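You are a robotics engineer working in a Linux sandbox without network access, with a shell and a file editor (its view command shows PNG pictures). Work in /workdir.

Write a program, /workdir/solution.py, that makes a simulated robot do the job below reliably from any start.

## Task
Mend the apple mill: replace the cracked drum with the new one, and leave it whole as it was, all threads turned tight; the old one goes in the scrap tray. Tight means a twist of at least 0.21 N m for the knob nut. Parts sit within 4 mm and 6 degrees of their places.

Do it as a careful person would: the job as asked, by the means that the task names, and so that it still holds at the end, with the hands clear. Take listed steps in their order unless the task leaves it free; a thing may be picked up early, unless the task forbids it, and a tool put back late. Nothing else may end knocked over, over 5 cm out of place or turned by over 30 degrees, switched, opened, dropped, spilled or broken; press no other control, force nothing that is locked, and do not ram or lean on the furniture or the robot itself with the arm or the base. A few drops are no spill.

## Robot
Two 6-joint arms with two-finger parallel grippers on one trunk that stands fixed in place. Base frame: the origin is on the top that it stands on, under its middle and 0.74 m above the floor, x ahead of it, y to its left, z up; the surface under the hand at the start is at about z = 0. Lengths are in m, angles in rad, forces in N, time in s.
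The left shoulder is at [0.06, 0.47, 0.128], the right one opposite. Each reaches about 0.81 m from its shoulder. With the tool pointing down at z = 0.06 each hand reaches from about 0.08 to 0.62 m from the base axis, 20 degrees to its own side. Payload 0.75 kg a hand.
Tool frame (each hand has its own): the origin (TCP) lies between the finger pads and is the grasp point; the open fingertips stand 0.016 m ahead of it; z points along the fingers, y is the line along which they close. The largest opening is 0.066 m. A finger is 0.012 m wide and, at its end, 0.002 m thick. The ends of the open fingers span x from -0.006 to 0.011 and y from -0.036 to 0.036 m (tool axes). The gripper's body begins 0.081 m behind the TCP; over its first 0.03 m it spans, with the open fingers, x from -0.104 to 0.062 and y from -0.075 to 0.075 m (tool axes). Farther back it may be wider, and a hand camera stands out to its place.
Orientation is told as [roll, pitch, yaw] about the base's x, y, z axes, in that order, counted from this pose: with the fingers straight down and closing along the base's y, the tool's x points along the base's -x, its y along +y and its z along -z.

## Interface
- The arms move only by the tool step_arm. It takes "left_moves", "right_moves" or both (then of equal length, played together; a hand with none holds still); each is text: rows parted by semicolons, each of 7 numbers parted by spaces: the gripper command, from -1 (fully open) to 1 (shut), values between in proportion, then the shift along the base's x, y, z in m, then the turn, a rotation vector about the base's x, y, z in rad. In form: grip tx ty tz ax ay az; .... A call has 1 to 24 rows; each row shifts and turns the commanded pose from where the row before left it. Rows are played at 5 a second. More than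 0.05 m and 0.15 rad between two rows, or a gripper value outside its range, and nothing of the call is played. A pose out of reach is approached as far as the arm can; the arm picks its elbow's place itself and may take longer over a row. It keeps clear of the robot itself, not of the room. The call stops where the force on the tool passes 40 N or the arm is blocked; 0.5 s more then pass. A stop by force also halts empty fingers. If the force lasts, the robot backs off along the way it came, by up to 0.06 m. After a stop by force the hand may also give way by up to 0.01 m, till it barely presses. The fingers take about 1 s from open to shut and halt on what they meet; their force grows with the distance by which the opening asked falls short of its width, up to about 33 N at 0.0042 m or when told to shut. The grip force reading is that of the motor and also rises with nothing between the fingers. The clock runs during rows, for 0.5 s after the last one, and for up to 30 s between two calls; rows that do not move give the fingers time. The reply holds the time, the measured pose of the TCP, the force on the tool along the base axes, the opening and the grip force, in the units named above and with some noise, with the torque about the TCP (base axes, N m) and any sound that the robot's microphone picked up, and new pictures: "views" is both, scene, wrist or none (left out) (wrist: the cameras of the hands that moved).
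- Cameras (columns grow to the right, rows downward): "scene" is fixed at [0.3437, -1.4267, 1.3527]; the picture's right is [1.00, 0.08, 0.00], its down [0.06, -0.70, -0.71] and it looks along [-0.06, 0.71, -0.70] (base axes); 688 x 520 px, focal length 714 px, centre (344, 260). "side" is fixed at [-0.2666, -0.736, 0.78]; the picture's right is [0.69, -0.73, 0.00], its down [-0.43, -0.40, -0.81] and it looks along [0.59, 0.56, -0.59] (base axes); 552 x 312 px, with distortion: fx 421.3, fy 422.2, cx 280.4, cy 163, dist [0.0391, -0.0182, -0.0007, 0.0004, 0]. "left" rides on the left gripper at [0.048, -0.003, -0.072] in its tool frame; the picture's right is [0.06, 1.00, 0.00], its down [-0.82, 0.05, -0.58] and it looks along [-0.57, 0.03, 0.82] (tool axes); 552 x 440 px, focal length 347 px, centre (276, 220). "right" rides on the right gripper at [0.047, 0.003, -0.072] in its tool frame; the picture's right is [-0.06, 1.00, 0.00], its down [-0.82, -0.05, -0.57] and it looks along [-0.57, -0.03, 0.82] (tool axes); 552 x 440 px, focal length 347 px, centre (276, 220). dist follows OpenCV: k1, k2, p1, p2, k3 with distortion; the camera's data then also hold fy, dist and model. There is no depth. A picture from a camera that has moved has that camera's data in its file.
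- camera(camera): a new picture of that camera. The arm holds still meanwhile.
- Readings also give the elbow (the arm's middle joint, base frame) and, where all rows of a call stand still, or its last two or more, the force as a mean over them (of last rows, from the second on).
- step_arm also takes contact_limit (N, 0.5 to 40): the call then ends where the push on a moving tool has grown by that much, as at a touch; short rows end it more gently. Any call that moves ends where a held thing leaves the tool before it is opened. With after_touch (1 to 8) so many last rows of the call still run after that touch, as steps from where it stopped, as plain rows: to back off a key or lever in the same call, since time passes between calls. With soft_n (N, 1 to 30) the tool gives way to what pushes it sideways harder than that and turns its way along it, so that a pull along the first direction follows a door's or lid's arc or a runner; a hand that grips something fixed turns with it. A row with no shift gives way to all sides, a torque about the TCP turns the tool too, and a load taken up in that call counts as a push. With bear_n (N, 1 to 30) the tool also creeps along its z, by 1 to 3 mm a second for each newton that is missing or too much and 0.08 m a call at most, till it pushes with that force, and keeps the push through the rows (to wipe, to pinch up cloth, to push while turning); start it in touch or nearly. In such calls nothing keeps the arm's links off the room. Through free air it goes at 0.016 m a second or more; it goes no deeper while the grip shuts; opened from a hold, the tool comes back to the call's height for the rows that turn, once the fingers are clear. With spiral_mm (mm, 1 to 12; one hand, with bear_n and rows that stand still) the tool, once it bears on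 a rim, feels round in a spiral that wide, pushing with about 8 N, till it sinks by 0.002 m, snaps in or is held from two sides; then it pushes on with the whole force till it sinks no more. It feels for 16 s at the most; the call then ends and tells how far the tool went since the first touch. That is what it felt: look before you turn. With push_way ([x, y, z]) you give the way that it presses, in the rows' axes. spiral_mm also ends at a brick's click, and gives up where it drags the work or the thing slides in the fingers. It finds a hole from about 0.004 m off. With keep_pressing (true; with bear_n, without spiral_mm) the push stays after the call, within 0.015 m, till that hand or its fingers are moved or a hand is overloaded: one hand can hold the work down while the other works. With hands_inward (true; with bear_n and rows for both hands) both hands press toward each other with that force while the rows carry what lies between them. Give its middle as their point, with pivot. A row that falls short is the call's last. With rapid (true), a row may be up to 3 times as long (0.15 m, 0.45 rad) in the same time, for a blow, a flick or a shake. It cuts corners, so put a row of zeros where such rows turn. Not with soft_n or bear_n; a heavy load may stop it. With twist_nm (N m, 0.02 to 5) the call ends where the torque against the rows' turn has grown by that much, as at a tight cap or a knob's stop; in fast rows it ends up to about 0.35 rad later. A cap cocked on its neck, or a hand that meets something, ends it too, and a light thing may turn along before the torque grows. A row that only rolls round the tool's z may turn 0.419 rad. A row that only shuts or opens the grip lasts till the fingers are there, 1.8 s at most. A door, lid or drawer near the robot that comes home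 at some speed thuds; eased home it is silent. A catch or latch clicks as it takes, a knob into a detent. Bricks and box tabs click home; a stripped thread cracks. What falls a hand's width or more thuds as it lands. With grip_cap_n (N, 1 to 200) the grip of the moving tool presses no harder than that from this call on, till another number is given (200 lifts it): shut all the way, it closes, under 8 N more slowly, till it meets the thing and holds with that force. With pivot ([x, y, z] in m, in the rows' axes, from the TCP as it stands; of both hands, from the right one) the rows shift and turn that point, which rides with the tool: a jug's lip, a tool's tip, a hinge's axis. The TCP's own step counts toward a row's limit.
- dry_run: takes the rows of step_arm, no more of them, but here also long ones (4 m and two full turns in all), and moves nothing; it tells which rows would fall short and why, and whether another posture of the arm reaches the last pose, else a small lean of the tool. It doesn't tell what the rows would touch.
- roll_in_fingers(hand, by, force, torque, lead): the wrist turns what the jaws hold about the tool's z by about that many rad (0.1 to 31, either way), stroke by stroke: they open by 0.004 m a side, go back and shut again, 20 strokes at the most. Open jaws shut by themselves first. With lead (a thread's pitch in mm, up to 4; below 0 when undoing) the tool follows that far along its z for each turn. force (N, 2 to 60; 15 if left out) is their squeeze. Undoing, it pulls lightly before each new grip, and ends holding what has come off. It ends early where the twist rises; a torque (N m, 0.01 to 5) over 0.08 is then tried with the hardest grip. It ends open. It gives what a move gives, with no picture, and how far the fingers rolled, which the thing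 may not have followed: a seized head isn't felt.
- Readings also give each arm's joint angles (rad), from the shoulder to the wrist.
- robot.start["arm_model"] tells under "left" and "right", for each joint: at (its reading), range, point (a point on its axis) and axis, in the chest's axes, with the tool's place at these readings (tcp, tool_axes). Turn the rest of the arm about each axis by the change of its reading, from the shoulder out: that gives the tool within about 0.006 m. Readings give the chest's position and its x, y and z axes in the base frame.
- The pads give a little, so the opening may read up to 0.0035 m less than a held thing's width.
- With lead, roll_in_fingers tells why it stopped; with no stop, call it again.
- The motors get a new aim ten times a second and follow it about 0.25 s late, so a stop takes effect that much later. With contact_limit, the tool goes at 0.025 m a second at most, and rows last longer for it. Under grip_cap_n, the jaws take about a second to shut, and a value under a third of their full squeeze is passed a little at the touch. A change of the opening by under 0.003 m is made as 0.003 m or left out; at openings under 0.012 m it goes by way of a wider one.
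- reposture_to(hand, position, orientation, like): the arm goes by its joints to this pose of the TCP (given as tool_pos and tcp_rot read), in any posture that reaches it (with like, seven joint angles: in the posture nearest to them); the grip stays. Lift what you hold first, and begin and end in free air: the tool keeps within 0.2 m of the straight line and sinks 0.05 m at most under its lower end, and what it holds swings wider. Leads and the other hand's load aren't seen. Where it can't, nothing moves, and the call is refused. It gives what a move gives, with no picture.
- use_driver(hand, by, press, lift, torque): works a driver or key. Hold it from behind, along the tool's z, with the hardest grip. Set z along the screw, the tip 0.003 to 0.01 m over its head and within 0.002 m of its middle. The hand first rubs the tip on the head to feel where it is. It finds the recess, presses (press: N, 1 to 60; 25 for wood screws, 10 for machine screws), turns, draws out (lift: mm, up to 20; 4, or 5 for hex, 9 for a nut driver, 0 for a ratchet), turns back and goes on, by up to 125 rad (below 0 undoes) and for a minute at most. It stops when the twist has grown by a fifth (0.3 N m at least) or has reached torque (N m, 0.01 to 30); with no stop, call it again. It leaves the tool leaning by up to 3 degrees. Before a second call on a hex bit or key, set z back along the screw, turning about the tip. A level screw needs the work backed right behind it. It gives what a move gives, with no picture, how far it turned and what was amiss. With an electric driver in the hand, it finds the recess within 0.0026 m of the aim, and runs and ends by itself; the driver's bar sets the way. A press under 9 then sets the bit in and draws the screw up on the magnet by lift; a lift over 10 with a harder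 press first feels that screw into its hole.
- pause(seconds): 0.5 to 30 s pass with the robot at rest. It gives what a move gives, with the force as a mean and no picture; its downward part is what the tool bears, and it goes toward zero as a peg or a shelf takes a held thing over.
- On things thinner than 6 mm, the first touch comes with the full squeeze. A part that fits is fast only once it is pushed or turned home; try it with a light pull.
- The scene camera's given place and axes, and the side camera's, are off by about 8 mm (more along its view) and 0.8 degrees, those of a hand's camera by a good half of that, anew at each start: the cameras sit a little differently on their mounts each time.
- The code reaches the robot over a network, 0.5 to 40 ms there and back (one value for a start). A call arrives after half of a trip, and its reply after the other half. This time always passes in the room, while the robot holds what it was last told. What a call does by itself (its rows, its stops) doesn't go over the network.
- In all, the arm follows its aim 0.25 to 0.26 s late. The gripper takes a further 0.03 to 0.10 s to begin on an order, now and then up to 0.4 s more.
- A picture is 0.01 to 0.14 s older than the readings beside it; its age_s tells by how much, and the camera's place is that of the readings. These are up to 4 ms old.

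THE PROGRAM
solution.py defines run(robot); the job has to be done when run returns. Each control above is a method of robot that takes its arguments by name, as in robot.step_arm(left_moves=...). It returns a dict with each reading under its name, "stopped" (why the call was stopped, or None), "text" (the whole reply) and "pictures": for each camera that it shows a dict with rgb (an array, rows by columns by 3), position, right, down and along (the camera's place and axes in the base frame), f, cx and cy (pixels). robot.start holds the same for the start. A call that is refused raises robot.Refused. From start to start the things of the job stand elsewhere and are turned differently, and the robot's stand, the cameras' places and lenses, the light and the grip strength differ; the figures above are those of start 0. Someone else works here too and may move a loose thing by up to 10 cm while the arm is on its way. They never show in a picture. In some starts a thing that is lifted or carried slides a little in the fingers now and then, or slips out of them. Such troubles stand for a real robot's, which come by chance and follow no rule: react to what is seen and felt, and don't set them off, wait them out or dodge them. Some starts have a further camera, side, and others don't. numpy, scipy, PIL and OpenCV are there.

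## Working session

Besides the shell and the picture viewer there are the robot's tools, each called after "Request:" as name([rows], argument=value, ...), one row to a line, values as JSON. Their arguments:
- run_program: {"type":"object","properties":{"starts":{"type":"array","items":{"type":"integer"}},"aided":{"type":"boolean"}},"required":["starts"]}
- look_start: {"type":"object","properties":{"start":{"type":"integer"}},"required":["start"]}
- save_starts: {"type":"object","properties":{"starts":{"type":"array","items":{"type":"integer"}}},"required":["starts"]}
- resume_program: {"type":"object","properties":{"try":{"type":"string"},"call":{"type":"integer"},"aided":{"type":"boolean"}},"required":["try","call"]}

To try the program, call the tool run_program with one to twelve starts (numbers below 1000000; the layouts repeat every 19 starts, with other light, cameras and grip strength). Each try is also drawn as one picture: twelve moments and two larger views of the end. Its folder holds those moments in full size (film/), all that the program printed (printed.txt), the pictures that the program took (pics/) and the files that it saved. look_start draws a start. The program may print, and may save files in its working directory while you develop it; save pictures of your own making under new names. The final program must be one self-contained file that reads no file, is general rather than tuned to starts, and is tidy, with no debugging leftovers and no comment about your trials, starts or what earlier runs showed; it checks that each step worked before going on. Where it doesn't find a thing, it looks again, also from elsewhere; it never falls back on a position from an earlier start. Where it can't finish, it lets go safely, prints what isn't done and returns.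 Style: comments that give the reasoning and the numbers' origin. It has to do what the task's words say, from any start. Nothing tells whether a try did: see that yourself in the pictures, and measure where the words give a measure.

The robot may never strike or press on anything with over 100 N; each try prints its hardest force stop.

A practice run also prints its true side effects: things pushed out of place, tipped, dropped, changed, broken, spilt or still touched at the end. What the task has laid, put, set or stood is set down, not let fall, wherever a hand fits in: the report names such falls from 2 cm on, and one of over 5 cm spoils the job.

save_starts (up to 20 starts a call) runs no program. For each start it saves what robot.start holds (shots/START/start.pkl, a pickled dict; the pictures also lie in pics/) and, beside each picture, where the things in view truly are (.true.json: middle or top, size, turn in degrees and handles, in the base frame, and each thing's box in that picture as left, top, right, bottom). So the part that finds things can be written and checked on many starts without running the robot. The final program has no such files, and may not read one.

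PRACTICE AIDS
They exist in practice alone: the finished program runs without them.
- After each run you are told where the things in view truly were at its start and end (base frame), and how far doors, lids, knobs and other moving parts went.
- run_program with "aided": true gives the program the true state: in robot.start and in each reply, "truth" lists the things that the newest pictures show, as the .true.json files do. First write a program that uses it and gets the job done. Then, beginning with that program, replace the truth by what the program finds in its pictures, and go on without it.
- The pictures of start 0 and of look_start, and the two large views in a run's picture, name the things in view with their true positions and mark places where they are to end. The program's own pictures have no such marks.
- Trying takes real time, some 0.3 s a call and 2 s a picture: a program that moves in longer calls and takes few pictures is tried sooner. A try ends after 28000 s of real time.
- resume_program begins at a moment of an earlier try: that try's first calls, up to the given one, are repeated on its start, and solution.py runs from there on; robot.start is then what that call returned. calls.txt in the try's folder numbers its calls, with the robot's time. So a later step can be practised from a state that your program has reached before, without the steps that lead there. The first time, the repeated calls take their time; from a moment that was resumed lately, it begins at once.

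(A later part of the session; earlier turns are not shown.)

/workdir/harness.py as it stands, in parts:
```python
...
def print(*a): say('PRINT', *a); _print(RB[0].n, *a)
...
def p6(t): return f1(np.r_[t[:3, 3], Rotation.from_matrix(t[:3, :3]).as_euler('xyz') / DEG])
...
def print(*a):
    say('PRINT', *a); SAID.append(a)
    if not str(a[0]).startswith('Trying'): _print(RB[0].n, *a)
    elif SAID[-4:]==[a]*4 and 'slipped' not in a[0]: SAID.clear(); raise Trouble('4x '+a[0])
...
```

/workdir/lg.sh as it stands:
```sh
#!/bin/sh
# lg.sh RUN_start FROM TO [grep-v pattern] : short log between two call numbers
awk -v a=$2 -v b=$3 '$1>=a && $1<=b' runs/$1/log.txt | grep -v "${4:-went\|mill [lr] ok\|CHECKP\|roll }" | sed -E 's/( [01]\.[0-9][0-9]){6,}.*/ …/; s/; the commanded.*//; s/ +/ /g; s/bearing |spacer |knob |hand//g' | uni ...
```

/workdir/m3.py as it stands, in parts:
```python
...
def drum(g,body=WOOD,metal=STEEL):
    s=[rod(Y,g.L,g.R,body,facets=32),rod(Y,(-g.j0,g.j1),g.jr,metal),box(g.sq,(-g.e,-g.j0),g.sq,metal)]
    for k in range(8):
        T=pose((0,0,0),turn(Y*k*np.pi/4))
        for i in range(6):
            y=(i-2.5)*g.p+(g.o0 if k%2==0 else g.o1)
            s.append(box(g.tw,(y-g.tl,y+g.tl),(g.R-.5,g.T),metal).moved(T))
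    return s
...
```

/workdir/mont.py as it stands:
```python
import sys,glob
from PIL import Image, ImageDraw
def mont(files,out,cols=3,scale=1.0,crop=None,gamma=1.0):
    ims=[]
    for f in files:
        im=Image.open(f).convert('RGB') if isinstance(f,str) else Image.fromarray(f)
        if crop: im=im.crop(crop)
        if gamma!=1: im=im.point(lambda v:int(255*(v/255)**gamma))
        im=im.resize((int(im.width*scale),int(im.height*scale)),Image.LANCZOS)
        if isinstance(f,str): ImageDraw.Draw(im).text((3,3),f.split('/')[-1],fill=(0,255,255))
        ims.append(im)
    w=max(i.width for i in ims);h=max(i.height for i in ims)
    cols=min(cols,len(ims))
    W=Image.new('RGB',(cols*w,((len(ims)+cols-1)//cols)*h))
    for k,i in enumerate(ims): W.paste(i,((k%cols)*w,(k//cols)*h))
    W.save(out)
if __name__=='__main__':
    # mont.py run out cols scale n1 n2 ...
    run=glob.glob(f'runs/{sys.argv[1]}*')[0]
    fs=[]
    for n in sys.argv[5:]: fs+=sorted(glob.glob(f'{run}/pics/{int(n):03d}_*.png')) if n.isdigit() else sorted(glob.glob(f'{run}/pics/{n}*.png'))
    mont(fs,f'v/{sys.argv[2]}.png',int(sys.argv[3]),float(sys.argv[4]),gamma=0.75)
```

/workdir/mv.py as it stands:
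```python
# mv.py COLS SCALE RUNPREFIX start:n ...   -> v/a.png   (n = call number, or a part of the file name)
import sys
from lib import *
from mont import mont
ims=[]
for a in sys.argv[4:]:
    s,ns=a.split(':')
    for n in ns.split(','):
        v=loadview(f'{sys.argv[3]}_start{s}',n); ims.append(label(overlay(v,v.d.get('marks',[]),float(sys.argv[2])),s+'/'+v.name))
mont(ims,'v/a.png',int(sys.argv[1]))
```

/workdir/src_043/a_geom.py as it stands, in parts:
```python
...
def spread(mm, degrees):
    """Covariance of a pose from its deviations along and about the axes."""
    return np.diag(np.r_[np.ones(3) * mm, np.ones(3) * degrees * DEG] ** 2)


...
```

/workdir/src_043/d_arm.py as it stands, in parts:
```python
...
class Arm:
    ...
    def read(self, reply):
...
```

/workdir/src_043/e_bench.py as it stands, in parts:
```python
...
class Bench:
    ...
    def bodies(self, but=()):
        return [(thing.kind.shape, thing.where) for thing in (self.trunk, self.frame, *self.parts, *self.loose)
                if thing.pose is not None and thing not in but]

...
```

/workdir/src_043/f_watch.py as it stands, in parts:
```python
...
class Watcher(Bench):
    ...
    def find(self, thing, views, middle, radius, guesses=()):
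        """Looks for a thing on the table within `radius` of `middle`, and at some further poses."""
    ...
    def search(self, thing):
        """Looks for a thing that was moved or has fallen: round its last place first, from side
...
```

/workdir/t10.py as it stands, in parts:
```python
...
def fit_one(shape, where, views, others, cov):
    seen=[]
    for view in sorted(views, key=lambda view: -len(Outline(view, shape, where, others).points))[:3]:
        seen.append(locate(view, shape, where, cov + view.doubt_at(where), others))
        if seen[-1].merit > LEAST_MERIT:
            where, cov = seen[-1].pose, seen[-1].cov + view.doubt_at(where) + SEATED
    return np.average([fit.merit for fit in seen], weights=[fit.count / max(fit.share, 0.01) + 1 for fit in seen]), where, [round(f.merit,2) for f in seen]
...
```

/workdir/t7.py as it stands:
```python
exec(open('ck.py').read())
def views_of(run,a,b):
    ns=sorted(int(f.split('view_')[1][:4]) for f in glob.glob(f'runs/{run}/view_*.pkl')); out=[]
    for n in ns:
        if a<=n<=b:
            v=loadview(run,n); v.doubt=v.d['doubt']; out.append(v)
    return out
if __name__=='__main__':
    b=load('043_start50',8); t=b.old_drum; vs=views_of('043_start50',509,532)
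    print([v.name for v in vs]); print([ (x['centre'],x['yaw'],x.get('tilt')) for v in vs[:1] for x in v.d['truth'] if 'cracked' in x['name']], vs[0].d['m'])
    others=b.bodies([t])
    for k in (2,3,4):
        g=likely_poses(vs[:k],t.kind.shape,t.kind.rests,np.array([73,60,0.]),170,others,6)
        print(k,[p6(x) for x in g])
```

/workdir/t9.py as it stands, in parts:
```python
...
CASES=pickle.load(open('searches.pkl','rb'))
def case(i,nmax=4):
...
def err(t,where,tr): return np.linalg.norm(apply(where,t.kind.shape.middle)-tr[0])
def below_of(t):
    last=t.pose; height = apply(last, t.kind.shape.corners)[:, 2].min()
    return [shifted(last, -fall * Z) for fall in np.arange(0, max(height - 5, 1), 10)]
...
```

View /workdir/v/a.png

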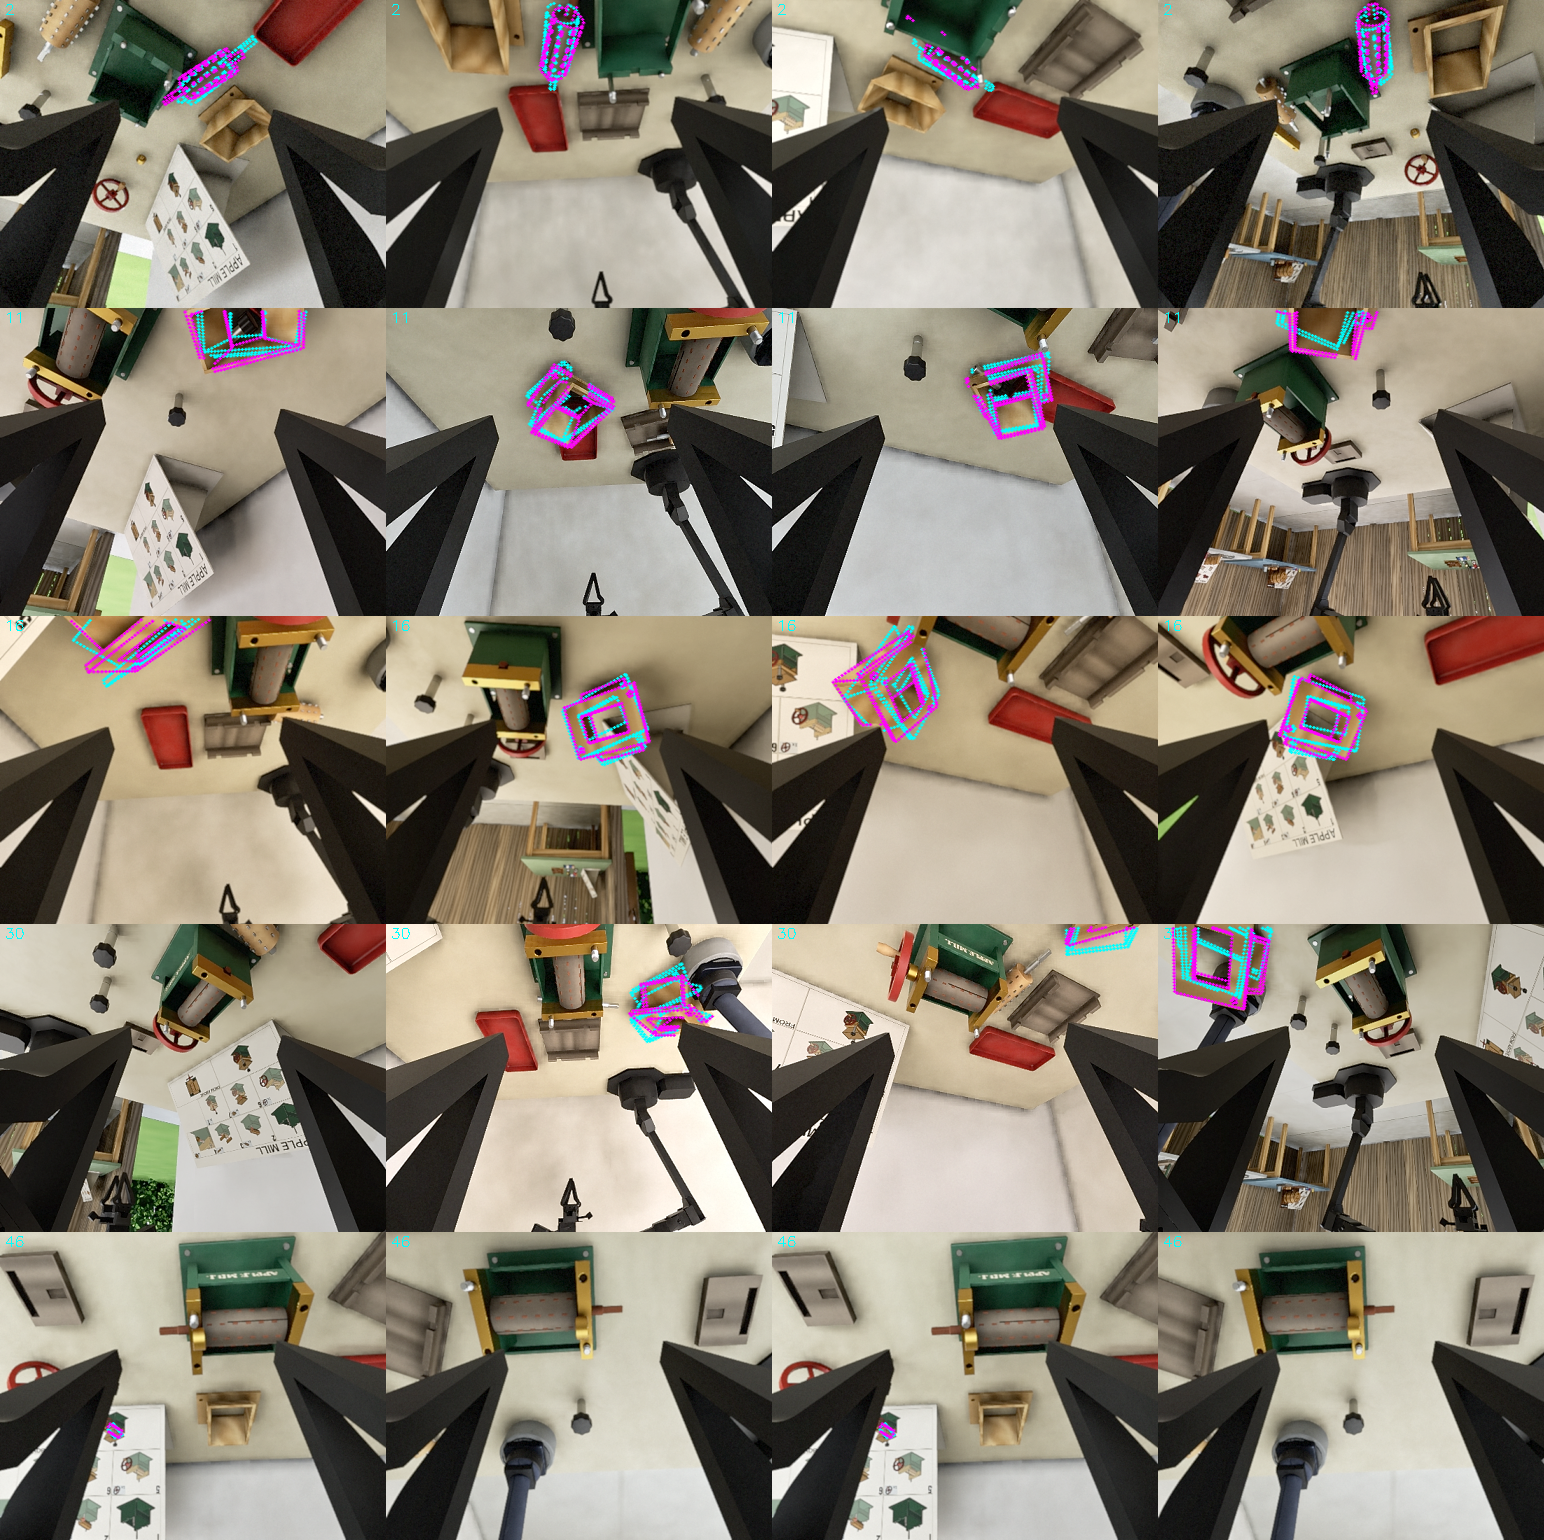

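```bash
cd /workdir
cat > t11.py <<'E'
exec(open('t10.py').read().split("if __name__=='__main__':\n    ims")[0])
c,b,t,vs,tr=case(46); sh=t.kind.shape; others=b.bodies([t])
more=views_of(c['run'],540,560); print([v.name for v in vs+more])
for V in (vs,more[:2],more[:3]):
  for w in below_of(t):
    m,w2,ms=fit_one(sh,w,V,others,spread((5,5,3),(3,3,7)))
    print(p6(w),'%.2f'%m,[float(x) for x in ms],p6(w2),'err %.0f'%err(t,w2,tr))
  print()
E
python3 t11.py | head -70; ./lg.sh 043_start59 518 560 | cut -c1-200 | head -20
```

```text
['0521_right', '0526_right', '0540_right', '0545_right', '0548_right', '0552_right']
[-14.0, -55.0, 178.0, -2.0, 1.0, 1.0] 0.38 [0.39, 0.38] [-14.0, -55.0, 178.0, -2.0, 1.0, 1.0] err 48
[-14.0, -55.0, 168.0, -2.0, 1.0, 1.0] 0.45 [0.44, 0.46] [-9.0, -56.0, 166.0, -2.0, 0.0, 1.0] err 36
[-14.0, -55.0, 158.0, -2.0, 1.0, 1.0] 0.42 [0.49, 0.35] [-10.0, -54.0, 156.0, -0.0, 1.0, -1.0] err 26
[-14.0, -55.0, 148.0, -2.0, 1.0, 1.0] 0.47 [0.52, 0.43] [-15.0, -53.0, 143.0, -2.0, 1.0, 2.0] err 13
[-14.0, -55.0, 138.0, -2.0, 1.0, 1.0] 0.49 [0.49, 0.49] [-16.0, -54.0, 135.0, -3.0, 1.0, 2.0] err 6
[-14.0, -55.0, 128.0, -2.0, 1.0, 1.0] 0.51 [0.49, 0.53] [-13.0, -54.0, 131.0, -3.0, 0.0, 2.0] err 1
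[-14.0, -55.0, 118.0, -2.0, 1.0, 1.0] 0.35 [0.5, 0.19] [-15.0, -54.0, 119.0, -2.0, 0.0, -1.0] err 11
[-14.0, -55.0, 108.0, -2.0, 1.0, 1.0] 0.41 [0.43, 0.4] [-2.0, -53.0, 111.0, -1.0, 0.0, 2.0] err 22
[-14.0, -55.0, 98.0, -2.0, 1.0, 1.0] 0.35 [0.36, 0.33] [-14.0, -55.0, 98.0, -2.0, 1.0, 1.0] err 32
[-14.0, -55.0, 88.0, -2.0, 1.0, 1.0] 0.29 [0.31, 0.0] [-14.0, -55.0, 88.0, -2.0, 1.0, 1.0] err 42
[-14.0, -55.0, 78.0, -2.0, 1.0, 1.0] 0.26 [0.28, 0.0] [-14.0, -55.0, 78.0, -2.0, 1.0, 1.0] err 52
[-14.0, -55.0, 68.0, -2.0, 1.0, 1.0] 0.29 [0.32, 0.0] [-14.0, -55.0, 68.0, -2.0, 1.0, 1.0] err 62
[-14.0, -55.0, 58.0, -2.0, 1.0, 1.0] 0.50 [0.53, 0.0] [-15.0, -55.0, 58.0, -0.0, 1.0, -0.0] err 72
[-14.0, -55.0, 48.0, -2.0, 1.0, 1.0] 0.53 [0.56, 0.0] [-14.0, -55.0, 48.0, -1.0, 0.0, 1.0] err 82
[-14.0, -55.0, 38.0, -2.0, 1.0, 1.0] 0.53 [0.57, 0.0] [-14.0, -55.0, 38.0, -1.0, 1.0, 1.0] err 92
[-14.0, -55.0, 28.0, -2.0, 1.0, 1.0] 0.56 [0.6, 0.0] [-12.0, -55.0, 28.0, -1.0, 0.0, 2.0] err 102
[-14.0, -55.0, 18.0, -2.0, 1.0, 1.0] 0.50 [0.53, 0.0] [-15.0, -55.0, 17.0, -1.0, 1.0, 2.0] err 113

[-14.0, -55.0, 178.0, -2.0, 1.0, 1.0] 0.01 [0.03, 0.0] [-14.0, -55.0, 178.0, -2.0, 1.0, 1.0] err 48
[-14.0, -55.0, 168.0, -2.0, 1.0, 1.0] 0.05 [0.04, 0.07] [-14.0, -55.0, 168.0, -2.0, 1.0, 1.0] err 38
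[-14.0, -55.0, 158.0, -2.0, 1.0, 1.0] 0.08 [0.1, 0.06] [-14.0, -55.0, 158.0, -2.0, 1.0, 1.0] err 28
[-14.0, -55.0, 148.0, -2.0, 1.0, 1.0] 0.27 [0.15, 0.4] [-14.0, -55.0, 148.0, -2.0, 1.0, 1.0] err 18
[-14.0, -55.0, 138.0, -2.0, 1.0, 1.0] 0.54 [0.53, 0.56] [-13.0, -54.0, 129.0, -3.0, 0.0, -1.0] err 1
[-14.0, -55.0, 128.0, -2.0, 1.0, 1.0] 0.58 [0.61, 0.53] [-13.0, -54.0, 130.0, -3.0, -0.0, -0.0] err 1
[-14.0, -55.0, 118.0, -2.0, 1.0, 1.0] 0.56 [0.54, 0.57] [-13.0, -54.0, 130.0, -4.0, 0.0, -0.0] err 1
[-14.0, -55.0, 108.0, -2.0, 1.0, 1.0] 0.10 [0.09, 0.11] [-14.0, -55.0, 108.0, -2.0, 1.0, 1.0] err 22
[-14.0, -55.0, 98.0, -2.0, 1.0, 1.0] 0.00 [0.0, 0.0] [-14.0, -55.0, 98.0, -2.0, 1.0, 1.0] err 32
[-14.0, -55.0, 88.0, -2.0, 1.0, 1.0] 0.03 [0.03, 0.0] [-14.0, -55.0, 88.0, -2.0, 1.0, 1.0] err 42
[-14.0, -55.0, 78.0, -2.0, 1.0, 1.0] 0.03 [0.03, 0.0] [-14.0, -55.0, 78.0, -2.0, 1.0, 1.0] err 52
[-14.0, -55.0, 68.0, -2.0, 1.0, 1.0] 0.00 [0.0, 0.0] [-14.0, -55.0, 68.0, -2.0, 1.0, 1.0] err 62
[-14.0, -55.0, 58.0, -2.0, 1.0, 1.0] 0.00 [0.0, 0.0] [-14.0, -55.0, 58.0, -2.0, 1.0, 1.0] err 72
[-14.0, -55.0, 48.0, -2.0, 1.0, 1.0] 0.01 [0.01, 0.0] [-14.0, -55.0, 48.0, -2.0, 1.0, 1.0] err 82
[-14.0, -55.0, 38.0, -2.0, 1.0, 1.0] 0.01 [0.01, 0.0] [-14.0, -55.0, 38.0, -2.0, 1.0, 1.0] err 92
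[-14.0, -55.0, 28.0, -2.0, 1.0, 1.0] 0.00 [0.0, 0.0] [-14.0, -55.0, 28.0, -2.0, 1.0, 1.0] err 102
[-14.0, -55.0, 18.0, -2.0, 1.0, 1.0] 0.01 [0.01, 0.0] [-14.0, -55.0, 18.0, -2.0, 1.0, 1.0] err 112

[-14.0, -55.0, 178.0, -2.0, 1.0, 1.0] 0.01 [0.03, 0.0, 0.0] [-14.0, -55.0, 178.0, -2.0, 1.0, 1.0] err 48
[-14.0, -55.0, 168.0, -2.0, 1.0, 1.0] 0.05 [0.04, 0.07, 0.05] [-14.0, -55.0, 168.0, -2.0, 1.0, 1.0] err 38
[-14.0, -55.0, 158.0, -2.0, 1.0, 1.0] 0.12 [0.1, 0.06, 0.21] [-14.0, -55.0, 158.0, -2.0, 1.0, 1.0] err 28
[-14.0, -55.0, 148.0, -2.0, 1.0, 1.0] 0.25 [0.15, 0.4, 0.22] [-14.0, -55.0, 148.0, -2.0, 1.0, 1.0] err 18
[-14.0, -55.0, 138.0, -2.0, 1.0, 1.0] 0.51 [0.53, 0.56, 0.38] [-13.0, -54.0, 129.0, -3.0, 0.0, -1.0] err 1
[-14.0, -55.0, 128.0, -2.0, 1.0, 1.0] 0.54 [0.61, 0.53, 0.42] [-13.0, -54.0, 130.0, -3.0, -0.0, -0.0] err 1
[-14.0, -55.0, 118.0, -2.0, 1.0, 1.0] 0.53 [0.54, 0.57, 0.42] [-13.0, -54.0, 129.0, -4.0, 0.0, -0.0] err 1
[-14.0, -55.0, 108.0, -2.0, 1.0, 1.0] 0.15 [0.09, 0.26, 0.11] [-14.0, -55.0, 108.0, -2.0, 1.0, 1.0] err 22
[-14.0, -55.0, 98.0, -2.0, 1.0, 1.0] 0.45 [0.0, 0.5, 0.0] [-14.0, -55.0, 98.0, -1.0, 1.0, 3.0] err 33
[-14.0, -55.0, 88.0, -2.0, 1.0, 1.0] 0.27 [0.55, 0.12, 0.01] [-14.0, -56.0, 88.0, -1.0, 0.0, 1.0] err 42
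[-14.0, -55.0, 78.0, -2.0, 1.0, 1.0] 0.28 [0.03, 0.57, 0.06] [-14.0, -56.0, 78.0, -0.0, 1.0, 0.0] err 52
[-14.0, -55.0, 68.0, -2.0, 1.0, 1.0] 0.31 [0.47, 0.0, 0.0] [-11.0, -56.0, 69.0, -1.0, 0.0, 0.0] err 61
[-14.0, -55.0, 58.0, -2.0, 1.0, 1.0] 0.13 [0.0, 0.26, 0.0] [-14.0, -55.0, 58.0, -2.0, 1.0, 1.0] err 72
[-14.0, -55.0, 48.0, -2.0, 1.0, 1.0] 0.01 [0.01, 0.0, 0.0] [-14.0, -55.0, 48.0, -2.0, 1.0, 1.0] err 82
[-14.0, -55.0, 38.0, -2.0, 1.0, 1.0] 0.01 [0.01, 0.0, 0.0] [-14.0, -55.0, 38.0, -2.0, 1.0, 1.0] err 92
[-14.0, -55.0, 28.0, -2.0, 1.0, 1.0] 0.00 [0.0, 0.0, 0.0] [-14.0, -55.0, 28.0, -2.0, 1.0, 1.0] err 102
[-14.0, -55.0, 18.0, -2.0, 1.0, 1.0] 0.01 [0.01, 0.0, 0.0] [-14.0, -55.0, 18.0, -2.0, 1.0, 1.0] err 112

526 find RING [-12.6 -55.2 28.2 -0.8 0.5 1.6] …
526 inspect ring
531 see ring NO 0.02/2 0.00 d [0.0 0.0 0.0 0.0 0.0 0.0] err [0.4 -1.2 -101.8] y-170.0 t87 
535 see ring NO 0.00/0 0.00 d [0.0 0.0 0.0 0.0 0.0 0.0] err [0.4 -1.2 -101.8] y-170.0 t87 
535 PRINT Trying again: the ring is not where it was.
535 search ring
545 find RING None …
548 find RING None …
552 find RING None …
```

```bash
cd /workdir && for s in 50 51 52 53 54 56 57 58 59; do echo $s $(grep -c "Trying again" runs/043_start$s/log.txt) $(grep "DONE" runs/043_start$s/log.txt); done; ./lg.sh 043_start58 731 960 "went|mill" | cut -c1-190 | head -150
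```

```text
50 16 1536 PRINT DONE t 2972.6 cpu 363
51 6 1196 PRINT DONE t 2253.0 cpu 221
52 4 1305 PRINT DONE t 2481.1 cpu 239
53 25 2570 PRINT DONE t 5260.7 cpu 860
54 13 1609 PRINT DONE t 3116.8 cpu 347
56 2 1041 PRINT DONE t 1928.5 cpu 188
57 7 1448 PRINT DONE t 2755.4 cpu 295
58 18 2610 PRINT DONE t 4508.8 cpu 577
59 14 1914 PRINT DONE t 3762.2 cpu 386
731 mill r ok 0.84/450 jump [-0.6 0.1 0.0 -0.0 -0.1 -0.1]
731 see ring ok 0.68/45 0.74 d [-0.1 -0.5 -0.5 -0.7 0.3 0.3] err [0.4 -0.9 1.9] y-180.0 t90 
731 CHECKPOINT s12
731 STEP 12 wheel t 1352.3 rss 312
731 choose wheel -> new drum right from [65.3 -387.3 94.0 -179.0 3.8 178.6] e0.3 to [-2.5 -90.9 139.3 179.6 -18.7 0.2] e0.6 1.1s
734 went r [62.0 -386.3 143.9 -179.0 3.8 178.6] miss [0.3 -0.7 -0.6 -0.3 0.1 0.0]
735 see wheel ok 0.80/164 0.81 d [0.8 0.5 0.6 1.2 -0.1 0.3] err [0.7 -0.1 0.3] y-2.0 t90 
738 see wheel ok 0.84/160 0.84 d [-0.1 -0.2 1.4 -0.5 0.6 -0.3] err [0.7 -0.3 1.5] y-2.0 t90 
740 closed 11.5 F 33
741 push miss [-1.0 0.4 -2.2 -0.2 0.4 -0.2] F [1.5 -0.1 -6.8]
741 choose wheel -> new drum right from [65.3 -387.6 113.5 -179.6 3.0 178.6] e0.1 to [-2.3 -90.9 139.5 179.6 -18.7 0.2] e0.6 1.1s
742 FORCED DROP wheel 135 [87.8 -355.3 170.7 4.3 32.2 -155.3]
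743 !! step_arm None heard: thud
745 PRINT Trying again: the wheel has slipped out of the fingers.
749 search wheel
752 went r [-5.1 -397.5 336.2 180.0 10.0 -150.0] miss [-0.2 0.8 1.2 -0.1 0.0 0.2]
755 went r [87.9 -451.2 336.2 -180.0 10.0 -90.0] miss [1.6 -0.1 1.0 -0.1 0.2 -0.1]
756 find WHEEL [31.1 -318.5 26.0 107.0 -16.7 16.0] …
756 inspect wheel
759 went r [32.0 -351.9 112.9 -180.0 10.0 -90.0] miss [1.0 0.4 -0.5 0.1 0.1 0.0]
760 see wheel ok 0.78/416 0.78 d [-0.5 -0.1 1.7 17.9 31.7 -82.3] err [0.2 -0.9 0.8] y15.0 t155 …
760 inspect slotted block
764 went r [14.8 -262.6 118.0 180.0 10.0 -0.0] miss [0.2 0.2 0.5 0.2 -0.0 0.2]
765 see slotted block ok 0.70/135 0.70 d [-0.0 -0.6 0.6 -0.5 -0.3 -0.1] err [0.0 -1.1 0.5] y-90.0 t0 
765 inspect hopper
769 went r [90.5 -439.6 330.0 180.0 0.0 -179.9] miss [-0.4 -1.1 0.1 -0.3 -0.2 0.1]
772 went l [30.6 510.2 215.9 180.0 10.0 180.0] miss [1.4 -0.1 0.1 0.2 -0.2 0.0]
773 see hopper ok 0.81/318 0.81 d [0.3 0.4 -0.9 0.0 -0.0 0.1] err [0.7 1.2 2.0] y-90.0 t0 
773 choose wheel -> table right from [73.5 -333.3 39.1 -178.9 -15.2 -117.1] e0.4 to [25.3 -382.6 60.0 180.0 50.0 90.0] e4.9 1.8s
776 went l [89.5 560.4 330.0 180.0 0.0 -179.9] miss [1.0 0.8 -0.1 0.0 0.0 -0.2]
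779 went r [78.7 -321.2 87.4 -178.9 -15.2 -117.1] miss [-0.9 1.0 0.6 0.2 0.0 0.3]
780 see wheel ok 0.67/360 0.68 d [-0.5 0.4 -1.0 0.3 -0.2 0.1] err [-0.3 -0.4 -0.1] y15.0 t155 
783 see wheel ok 0.65/306 0.65 d [0.1 -0.5 1.0 -0.4 0.2 0.2] err [-0.2 -1.0 0.9] y15.0 t155 
785 closed 10.5 F 33
786 push miss [-1.2 -1.4 -2.4 -0.4 0.3 -0.3] F [0.5 0.3 -7.0]
786 choose wheel -> table right from [72.2 -334.9 56.0 -178.8 -15.8 -117.5] e0.4 to [25.3 -382.5 60.8 180.0 50.0 90.0] e4.8 1.3s
790 went r [25.3 -382.5 180.8 180.0 50.0 90.0] miss [-1.0 1.1 0.1 0.2 0.2 0.1]
791 held wheel ok 0.58/229 0.58 d [-4.0 -0.3 -0.2 -2.3 1.4 3.1] err [0.1 -0.8 0.3] y-179.0 t92 
794 went r [26.2 -380.1 85.5 -173.8 51.2 95.1] miss [0.4 1.6 -0.8 0.3 0.4 0.4]
795 held wheel ok 0.57/228 0.56 d [0.1 -0.0 -0.1 -0.3 -0.0 -0.0] err [-0.0 -0.6 0.6] y-179.0 t90 
797 held wheel ok 0.57/229 0.57 d [0.0 -0.0 -0.0 0.0 0.0 -0.0] err [0.1 -0.4 0.8] y-179.0 t91 
798 push miss [0.1 0.6 -0.0 -0.1 0.0 -0.0] F [0.6 0.7 1.8]
799 push miss [-0.4 0.4 0.5 -0.2 -0.3 -0.3] F [-0.5 1.4 5.7]
800 push miss [-1.0 -0.1 2.2 -0.6 -1.0 -0.6] F [-3.3 2.8 13.3]
801 push miss [-0.9 -1.1 2.4 -0.9 -1.3 -0.9] F [-2.4 2.6 14.0]
802 push miss [-1.6 -1.2 2.8 -1.2 -1.8 -1.5] F [-5.0 2.3 17.7]
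803 push miss [-1.9 -1.2 6.3 -1.4 -1.9 -1.6] F [-7.5 2.1 26.9]
808 see wheel ok 0.68/368 0.68 d [-1.0 -0.1 7.2 1.3 -9.3 0.9] err [0.5 -1.5 -0.0] y179.0 t90 
808 choose wheel -> table right from [70.8 -392.7 96.8 179.9 -18.8 179.2] e0.6 to [-201.1 -164.9 62.2 180.0 60.0 180.0] e6.2 1.3s
811 went r [86.9 -393.0 144.2 179.9 -18.8 179.2] miss [1.0 0.5 0.7 -0.1 -0.7 0.1]
812 see wheel ok 0.85/171 0.85 d [0.3 0.6 0.6 -0.2 2.0 -0.2] err [0.8 -0.9 0.6] y179.0 t90 
815 see wheel ok 0.84/186 0.84 d [0.2 0.3 -0.0 0.2 0.0 0.0] err [0.9 -0.7 0.6] y179.0 t90 
817 closed 11.2 F 33
818 push miss [-1.0 -0.5 -1.1 0.1 0.2 -0.0] F [0.5 -0.1 -5.8]
818 choose wheel -> table right from [72.9 -392.6 115.1 179.8 -21.0 178.8] e0.7 to [-200.8 -164.9 62.8 180.0 60.0 180.0] e6.2 1.2s
823 went r [-200.8 -164.9 182.8 180.0 60.0 180.0] miss [0.0 0.6 1.0 0.4 0.3 0.2]
824 held wheel ok 0.79/156 0.79 d [0.5 0.1 -0.6 0.1 0.1 0.1] err [-0.6 -0.0 0.2] y179.0 t91 
826 went r [-200.0 -165.1 87.9 -180.0 60.1 -179.8] miss [-0.6 0.7 -0.7 0.0 0.4 -0.0]
827 held wheel ok 0.78/152 0.79 d [0.1 -0.1 -0.1 0.0 0.2 0.1] err [-0.7 -0.3 -0.3] y179.0 t90 
829 held wheel ok 0.78/151 0.75 d [-0.0 0.0 0.0 -0.0 0.1 0.0] err [-0.2 -0.4 -0.4] y180.0 t90 
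830 push miss [-1.0 0.2 -0.5 -0.0 0.3 0.2] F [-0.7 0.8 1.2]
831 push miss [-0.7 0.0 0.2 0.1 0.2 0.2] F [-1.3 -0.2 3.1]
832 push miss [-0.9 0.0 2.4 0.1 0.1 0.6] F [-3.5 0.2 6.7]
833 push miss [-0.4 0.1 1.0 -0.2 -0.1 0.6] F [0.3 -4.5 5.6]
834 push miss [-1.3 0.5 2.1 -0.2 -0.1 0.6] F [-1.0 -2.2 8.7]
835 push miss [0.4 -0.0 0.4 -0.2 0.1 0.1] F [0.7 -0.4 4.7]
836 push miss [0.5 -0.5 0.3 -0.2 -0.1 0.0] F [-0.9 -1.3 6.0]
837 push miss [0.4 -0.5 1.1 -0.2 -0.1 -0.0] F [0.0 -2.0 6.7]
838 push miss [-0.2 0.6 1.5 0.0 0.0 0.3] F [-2.3 -0.7 7.6]
839 push miss [-0.5 0.7 2.1 0.2 0.0 0.4] F [-3.0 0.2 7.6]
840 push miss [-1.3 0.4 3.3 0.2 -0.1 0.6] F [-2.5 0.1 9.3]
845 see wheel ok 0.52/107 0.57 d [-7.6 0.4 30.1 0.5 -9.9 0.4] err [9.6 0.5 -1.9] y0.0 t90 
845 choose wheel -> new drum right from [-136.2 -163.4 86.5 -179.4 20.0 1.3] e0.6 to [10.0 -90.9 138.5 179.6 -3.7 0.1] e0.0 1.2s
850 went r [-119.0 -163.5 133.5 -179.4 20.0 1.3] miss [1.1 -0.4 -0.2 -0.1 0.1 0.0]
851 see wheel ok 0.47/88 0.57 WIDE d [-10.3 -0.1 2.3 -0.3 -8.5 -1.1] err [-0.9 0.4 0.6] y0.0 t90 
854 see wheel ok 0.65/135 0.64 d [0.7 -0.6 1.7 -0.1 -3.7 0.1] err [-0.2 -0.2 2.3] y0.0 t90 
856 closed 11.5 F 33
857 push miss [-0.4 -0.2 -1.4 -0.5 -0.0 -0.1] F [-0.3 0.9 -7.2]
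857 choose wheel -> new drum right from [-155.0 -163.7 113.7 179.3 7.8 -0.1] e0.1 to [10.1 -90.9 138.4 179.6 -3.7 0.1] e0.0 1.1s
861 went r [10.2 -135.6 138.7 179.6 -3.7 0.1] miss [-0.9 1.1 0.8 0.1 0.1 0.3]
862 mill r ok 0.94/162 jump [-0.8 0.5 0.7 -0.3 -0.3 -0.0]
862 held wheel ok 0.69/113 0.69 d [0.2 0.1 1.2 0.1 1.4 0.0] err [-0.5 0.4 1.2] y0.0 t90 
862 see new drum ok 0.61/43 0.00 d [-0.8 0.4 -0.5 0.3 -1.0 -0.2] err [-0.4 0.1 0.3] y-90.0 t11 
868 mill r ok 0.83/182 jump [0.2 0.8 -0.8 -0.2 0.4 0.1]
868 held wheel ok 0.69/115 0.69 d [-0.0 0.0 0.2 -0.1 0.0 0.0] err [-0.5 0.6 0.7] y1.0 t90 
868 see new drum ok 0.68/65 0.00 d [0.1 0.1 -0.5 -0.1 1.1 -0.0] err [-0.3 0.2 -0.2] y-90.0 t11 
869 push miss [-0.1 -2.9 -0.0 -0.5 -0.4 0.2] F [-3.5 -11.5 0.1]
870 mill r ok 0.75/184 jump [0.5 -0.1 0.2 0.1 -0.3 -0.2]
870 held wheel ok 0.68/113 0.69 d [-0.2 0.6 0.1 -0.8 0.4 -0.2] err [0.3 0.6 0.1] y-2.0 t89 
870 see new drum ok 0.67/82 0.00 d [0.6 0.8 -0.3 0.1 -0.1 -0.2] err [0.3 -0.0 -0.6] y-90.0 t11 
877 mill r ok 0.74/180 jump [-0.4 -0.3 0.2 0.0 -0.1 -0.1]
877 held wheel ok 0.67/109 0.64 d [-0.1 0.1 -1.3 -0.0 3.0 -0.1] err [-0.7 0.7 1.4] y2.0 t91 
877 see new drum ok 0.65/76 0.00 d [-0.2 -0.2 0.4 -0.1 -0.1 0.1] err [0.1 -0.2 -0.1] y-90.0 t11 
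880 mill r ok 0.72/178 jump [-0.7 0.2 -0.2 -0.1 -0.1 -0.0]
880 held wheel ok 0.67/111 0.68 d [0.0 -0.1 1.2 0.0 -2.7 0.1] err [-0.7 0.6 0.5] y2.0 t91 
880 see new drum ok 0.65/61 0.00 d [0.1 -0.1 -0.1 -0.0 -0.2 -0.2] err [0.2 -0.3 -0.2] y-90.0 t11 
882 mill r ok 0.76/184 jump [0.9 -0.1 0.0 -0.0 0.2 0.1]
882 held wheel ok 0.67/108 0.68 d [-0.0 0.1 -1.1 0.0 1.4 -0.1] err [-0.1 0.6 1.7] y0.0 t90 
882 see new drum ok 0.68/67 0.00 d [0.1 0.0 0.0 -0.0 0.1 0.1] err [0.3 -0.2 -0.2] y-90.0 t11 
883 push miss [1.8 -4.8 0.5 -0.6 -0.1 0.4] F [-4.5 -13.6 2.0]
884 mill r ok 0.69/177 jump [-0.3 -0.0 -0.1 0.1 -0.0 0.1]
884 held wheel ok 0.60/103 0.59 d [-1.7 0.7 1.8 -1.4 -5.7 -0.6] err [-1.1 0.7 -0.9] y-3.0 t89 
884 see new drum ok 0.66/66 0.00 d [-0.4 0.1 -0.1 0.0 0.5 0.3] err [0.0 -0.1 -0.3] y-90.0 t11 
891 mill r ok 0.83/193 jump [-0.4 0.6 -0.4 -0.1 -0.2 -0.3]
891 held wheel ok 0.69/112 0.62 d [0.4 -0.4 -1.7 0.9 0.4 0.6] err [-1.1 1.0 0.4] y2.0 t91 
891 see new drum ok 0.65/79 0.00 d [0.4 -0.0 -0.2 0.0 -0.6 -0.3] err [0.3 -0.2 -0.5] y-90.0 t11 
897 mill r ok 0.84/193 jump [0.0 -0.2 0.2 0.0 0.0 0.1]
897 held wheel ok 0.71/115 0.68 d [0.0 -0.0 0.1 -0.0 -0.1 0.0] err [-0.8 0.6 0.3] y1.0 t91 
897 see new drum ok 0.61/68 0.00 d [-0.0 -0.2 0.0 -0.1 -0.5 0.1] err [0.3 -0.3 -0.4] y-90.0 t11 
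903 mill r ok 0.84/190 jump [0.2 -0.2 -0.1 -0.1 -0.0 0.0]
903 held wheel ok 0.72/115 0.70 d [0.0 -0.0 0.0 -0.0 -0.9 0.0] err [-1.0 0.8 0.1] y0.0 t90 
903 see new drum ok 0.62/68 0.00 d [-0.1 -0.0 -0.1 -0.0 0.1 0.0] err [0.2 -0.3 -0.4] y-90.0 t11 
904 push miss [1.0 -5.9 -0.5 -0.9 0.2 0.2] F [-4.2 -12.7 1.3]
905 mill r ok 0.83/187 jump [0.1 0.4 -0.2 0.0 -0.0 0.2]
905 held wheel ok 0.67/96 0.58 d [1.1 0.3 -1.5 -0.0 3.8 -0.2] err [-0.2 0.2 1.1] y-2.0 t89 
905 see new drum ok 0.64/66 0.00 d [-0.0 -0.0 0.0 0.2 0.5 0.1] err [0.2 -0.4 -0.5] y-90.0 t11 
912 mill r ok 0.75/180 jump [0.0 -0.5 0.7 0.2 0.1 -0.1]
912 held wheel ok 0.67/108 0.59 d [-1.3 -0.1 1.6 -0.1 -1.4 0.1] err [-0.7 -0.1 0.2] y0.0 t90 
912 see new drum ok 0.60/54 0.00 d [0.2 0.0 0.3 -0.1 -0.0 -0.1] err [0.4 -0.4 -0.1] y-90.0 t11 
918 mill r ok 0.80/175 jump [0.2 0.1 -0.0 -0.0 0.2 0.0]
918 held wheel ok 0.71/116 0.71 d [0.0 -0.1 -0.2 0.1 -2.7 0.1] err [-0.2 0.2 0.5] y1.0 t90 
918 see new drum ok 0.64/64 0.00 d [0.1 0.1 -0.1 -0.1 0.0 -0.0] err [0.4 -0.3 -0.2] y-90.0 t11 
924 mill r ok 0.84/190 jump [-0.6 0.3 -0.4 -0.1 -0.2 -0.0]
924 held wheel ok 0.72/117 0.70 d [-0.0 -0.0 -0.0 0.0 2.7 -0.0] err [-1.0 0.3 0.5] y0.0 t90 
924 see new drum ok 0.59/57 0.00 d [-0.4 -0.1 -0.0 0.1 0.3 0.2] err [0.0 -0.4 -0.2] y-90.0 t11 
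925 push miss [2.1 -4.8 -1.1 -1.1 0.1 0.8] F [-5.1 -13.4 -0.3]
926 mill r ok 0.74/194 jump [0.6 -0.4 0.2 0.2 0.1 0.1]
926 held wheel ok 0.60/101 0.60 d [-1.5 0.2 0.4 -0.3 3.5 -0.5] err [-0.6 0.9 -1.0] y-3.0 t88 
926 see new drum ok 0.59/57 0.00 d [0.1 0.3 -0.0 0.1 0.5 0.1] err [-0.8 -0.2 -0.2] y-90.0 t11 
928 mill r ok 0.73/179 jump [-0.5 0.1 0.1 -0.0 -0.1 -0.1]
928 held wheel ok 0.57/92 0.64 d [0.0 -0.2 -0.1 0.7 -5.2 0.4] err [-0.6 0.7 -1.2] y2.0 t90 
928 see new drum ok 0.58/57 0.00 d [0.2 -0.1 -0.1 -0.2 -1.2 -0.3] err [0.3 -0.2 -0.3] y-90.0 t11 
930 mill r ok 0.85/198 jump [-0.1 0.2 -0.4 -0.2 0.1 -0.1]
930 held wheel ok 0.65/103 0.62 d [0.2 0.1 -1.3 -0.4 1.4 -0.0] err [-0.8 0.5 0.1] y-2.0 t89 
930 see new drum ok 0.61/52 0.00 d [-0.0 -0.1 0.1 -0.0 0.2 0.0] err [0.3 -0.4 -0.2] y-90.0 t11 
932 mill r ok 0.85/187 jump [0.7 -0.0 0.5 0.2 0.2 0.1]
932 held wheel ok 0.63/99 0.61 d [-0.0 -0.2 0.9 0.2 -3.9 0.2] err [-0.8 0.9 -0.0] y1.0 t90 
932 see new drum ok 0.61/53 0.00 d [-0.1 0.2 0.1 0.1 0.7 0.2] err [0.2 -0.2 -0.1] y-90.0 t11 
933 push miss [1.0 -3.6 -1.2 -0.8 0.2 0.5] F [-5.3 -12.5 -0.8]
934 mill r ok 0.81/189 jump [-0.4 -0.0 -0.7 -0.1 -0.2 -0.1]
934 held wheel ok 0.60/95 0.62 d [-0.6 0.1 -0.6 0.6 4.3 -0.2] err [-0.9 1.5 -1.3] y-2.0 t89 
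934 see new drum ok 0.69/68 0.00 d [0.1 -0.2 -0.2 0.1 -0.6 -0.0] err [-0.8 -0.4 -0.4] y-90.0 t11 
939 mill r ok 0.74/179 jump [0.4 -0.3 0.6 0.1 0.2 -0.0]
939 held wheel ok 0.64/104 0.59 d [1.8 0.2 -0.6 -0.8 -3.0 0.1] err [0.9 0.2 1.3] y-2.0 t89 
939 see new drum ok 0.59/44 0.00 d [0.2 0.2 0.2 -0.1 0.2 -0.1] err [-0.6 -0.2 -0.1] y-90.0 t11 
945 mill r ok 0.84/190 jump [-0.6 0.5 -0.4 -0.1 -0.2 0.0]
945 held wheel ok 0.72/112 0.64 d [-1.8 -0.1 0.4 -0.0 -0.5 -0.1] err [-0.6 0.2 0.7] y1.0 t90 
945 see new drum ok 0.65/48 0.00 d [-0.1 -0.2 -0.0 -0.0 -0.1 -0.1] err [-0.8 -0.4 -0.2] y-90.0 t11 
951 mill r ok 0.86/200 jump [-0.1 0.0 0.1 -0.0 -0.1 -0.0]
951 held wheel ok 0.73/114 0.73 d [0.0 -0.1 0.1 0.0 3.2 0.0] err [-1.5 0.3 -0.2] y1.0 t90 
```

```bash
cd /workdir && grep -n "PRINT\|choose\|STEP" runs/043_start58/log.txt | awk -F: '{print $2":"$3$4}' | sed -n '/STEP 12/,/STEP 14/p' | cut -c1-200 | head -30; python3 mv.py 3 1.0 043 58:845,851,854,862,868,880 2>&1 | head
```

```text
731 STEP 12 handwheel t 1352.3 rss 312:
731  choose handwheel -> new drum right from [65.3 -387.3 94.0 -179.0 3.8 178.6] e0.3 to [-2.5 -90.9 139.3 179.6 -18.7 0.2] e0.6 1.1s:
741  choose handwheel -> new drum right from [65.3 -387.6 113.5 -179.6 3.0 178.6] e0.1 to [-2.3 -90.9 139.5 179.6 -18.7 0.2] e0.6 1.1s:
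745 PRINT Trying again: the handwheel has slipped out of the fingers.
773  choose handwheel -> table right from [73.5 -333.3 39.1 -178.9 -15.2 -117.1] e0.4 to [25.3 -382.6 60.0 180.0 50.0 90.0] e4.9 1.8s:
786  choose handwheel -> table right from [72.2 -334.9 56.0 -178.8 -15.8 -117.5] e0.4 to [25.3 -382.5 60.8 180.0 50.0 90.0] e4.8 1.3s:
808  choose handwheel -> table right from [70.8 -392.7 96.8 179.9 -18.8 179.2] e0.6 to [-201.1 -164.9 62.2 180.0 60.0 180.0] e6.2 1.3s:
818  choose handwheel -> table right from [72.9 -392.6 115.1 179.8 -21.0 178.8] e0.7 to [-200.8 -164.9 62.8 180.0 60.0 180.0] e6.2 1.2s:
845  choose handwheel -> new drum right from [-136.2 -163.4 86.5 -179.4 20.0 1.3] e0.6 to [10.0 -90.9 138.5 179.6 -3.7 0.1] e0.0 1.2s:
857  choose handwheel -> new drum right from [-155.0 -163.7 113.7 179.3 7.8 -0.1] e0.1 to [10.1 -90.9 138.4 179.6 -3.7 0.1] e0.0 1.1s:
1130 PRINT Trying again: the handwheel does not go in.
1131  choose handwheel -> new drum right from [8.9 -113.2 138.5 179.1 -8.1 0.4] e0.1 to [11.5 -91.1 140.7 -179.5 -7.2 -0.1] e0.1 1.1s:
1401 PRINT Trying again: the handwheel does not go in.
1402  choose handwheel -> new drum right from [11.5 -112.5 135.3 179.4 -10.7 0.2] e0.2 to [9.1 -91.0 140.4 -179.3 -11.2 -0.3] e0.2 1.7s:
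1684 PRINT Trying again: the handwheel does not go in.
1685  choose handwheel -> new drum right from [9.4 -115.5 137.4 179.5 -18.3 0.1] e0.5 to [11.8 -91.0 140.8 -179.4 -16.8 -0.4] e0.5 1.3s:
1962 PRINT Trying again: the handwheel does not go in.
1962 PRINT STEPFAIL 12 4x Trying again: the handwheel does not go in.
1963  choose handwheel -> table right from [13.9 -117.2 141.7 -180.0 -23.2 -0.2] e0.9 to [-152.0 -164.8 102.8 -178.8 -34.3 -0.9] e1.9 1.3s:
1986 STEP 13 hopper t 3321.1 rss 312:
1986  choose hopper -> mill left from [117.2 552.8 50.8 179.2 0.5 179.7] e0.0 to [2.5 42.9 166.0 180.0 0.0 180.0] e0.5 1.6s:
1996  choose hopper -> mill left from [115.4 552.8 67.6 179.4 0.3 179.4] e0.0 to [2.0 42.9 165.9 180.0 0.0 180.0] e0.5 1.6s:
2000 PRINT Trying again: the hopper has slipped out of the fingers.
2023  choose hopper -> mill left from [119.1 553.2 51.6 179.2 15.5 -179.8] e0.8 to [2.4 42.9 166.6 180.0 15.0 180.0] e0.5 1.7s:
2031 PRINT Trying again: the hopper is not where it was.
2042  choose hopper -> mill left from [192.5 518.2 50.4 179.4 -14.6 178.2] e0.3 to [2.4 42.9 165.4 180.0 -15.0 180.0] e1.5 1.6s:
2055  choose hopper -> mill left from [190.3 518.7 68.6 179.4 -14.7 178.5] e0.3 to [2.2 42.9 165.3 180.0 -15.0 180.0] e1.5 1.6s:
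2082 STEP 14 knob nut t 3513.7 rss 312:
```

View /workdir/v/a.png

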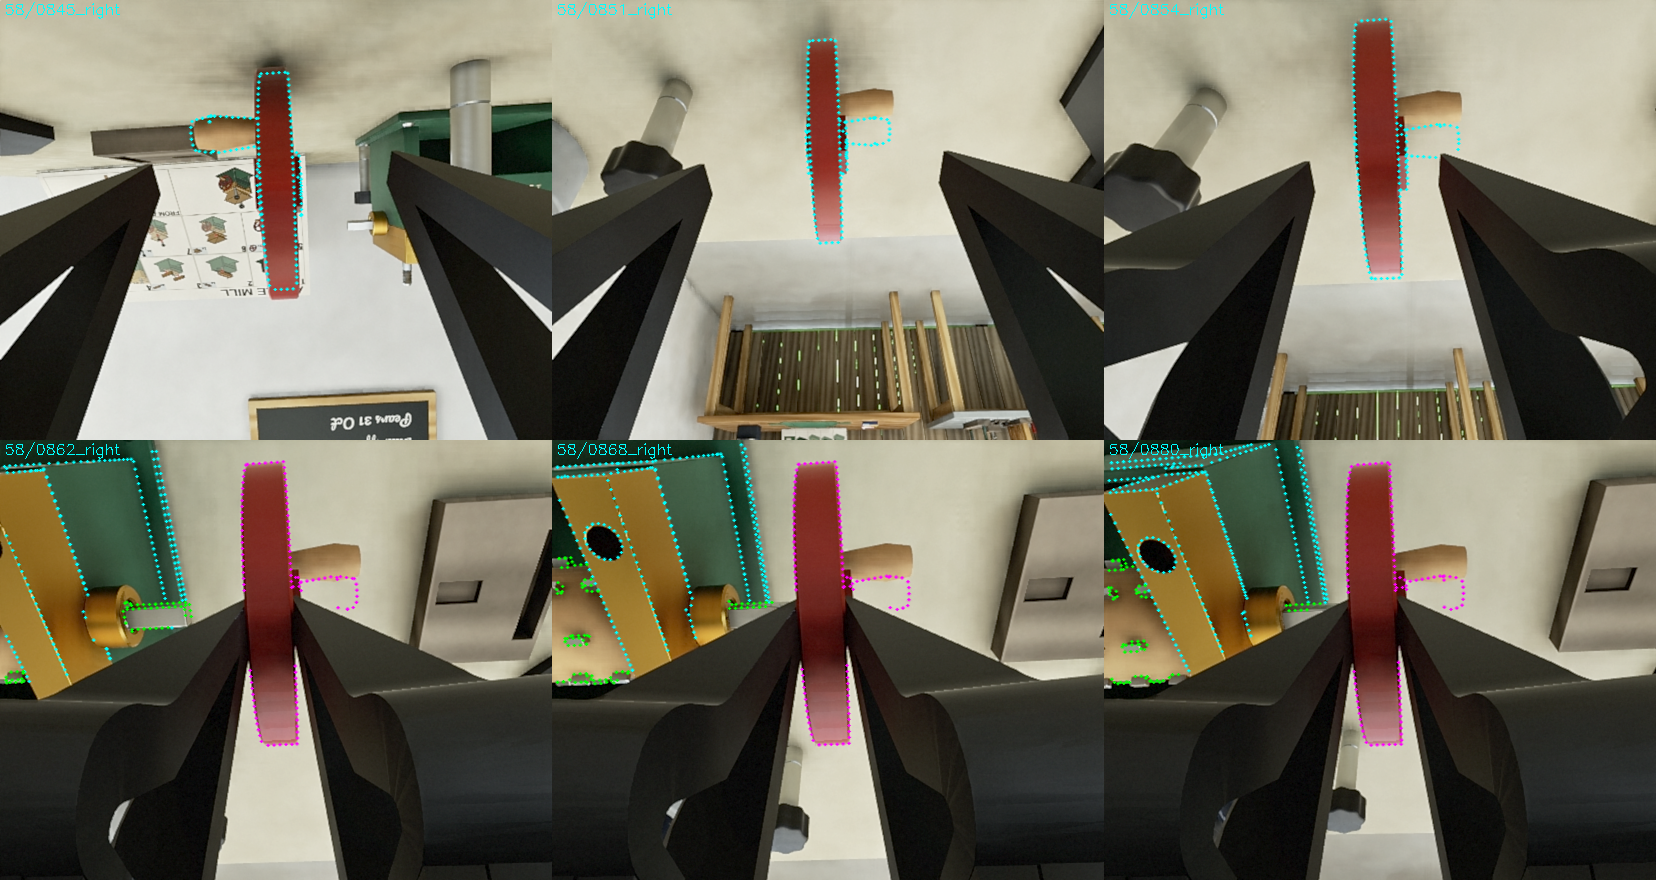

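```bash
cd /workdir && cat > t12.py <<'E'
import glob,re,collections
H=collections.Counter()
for f in sorted(glob.glob('runs/04[3]*/log.txt')+glob.glob('runs/039*/log.txt')):
    L=open(f).read().split('\n'); cur=None; seq=[]
    for l in L:
        w=l.split()
        if len(w)<2: continue
        if w[1]=='choose': cur=l
        if w[1]=='push':
            m=re.search(r'miss \[(.*?)\]',l); seq.append(float(m[1].split()[2]))
        else:
            if len(seq)>=2 and seq[-1]>2.5 and cur:
                H[len(seq)]+=1
                if len(seq)>5: print(f[5:16],w[0],cur[cur.find('choose')+7:cur.find(' from')],cur[cur.find(' to '):][:50],seq)
            seq=[]
print(sorted(H.items()))
E
python3 t12.py | cut -c1-220 | tail -50
```

```text
039_start39 1126 handwheel -> table right  to [-124.1 -164.0 62.9 180.0 60.0 0.0] e6.2 1.6s [-0.3, -0.5, 1.1, 0.5, 1.2, 1.8, 0.5, 0.1, 0.9, 0.1, 4.0]
043_start58 808 handwheel -> table right  to [25.3 -382.5 60.8 180.0 50.0 90.0] e4.8 1.3s [-0.0, 0.5, 2.2, 2.4, 2.8, 6.3]
043_start58 845 handwheel -> table right  to [-200.8 -164.9 62.8 180.0 60.0 180.0] e6.2 1.2 [-0.5, 0.2, 2.4, 1.0, 2.1, 0.4, 0.3, 1.1, 1.5, 2.1, 3.3]
[(2, 58), (3, 236), (4, 19), (5, 2), (6, 1), (11, 2)]
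```

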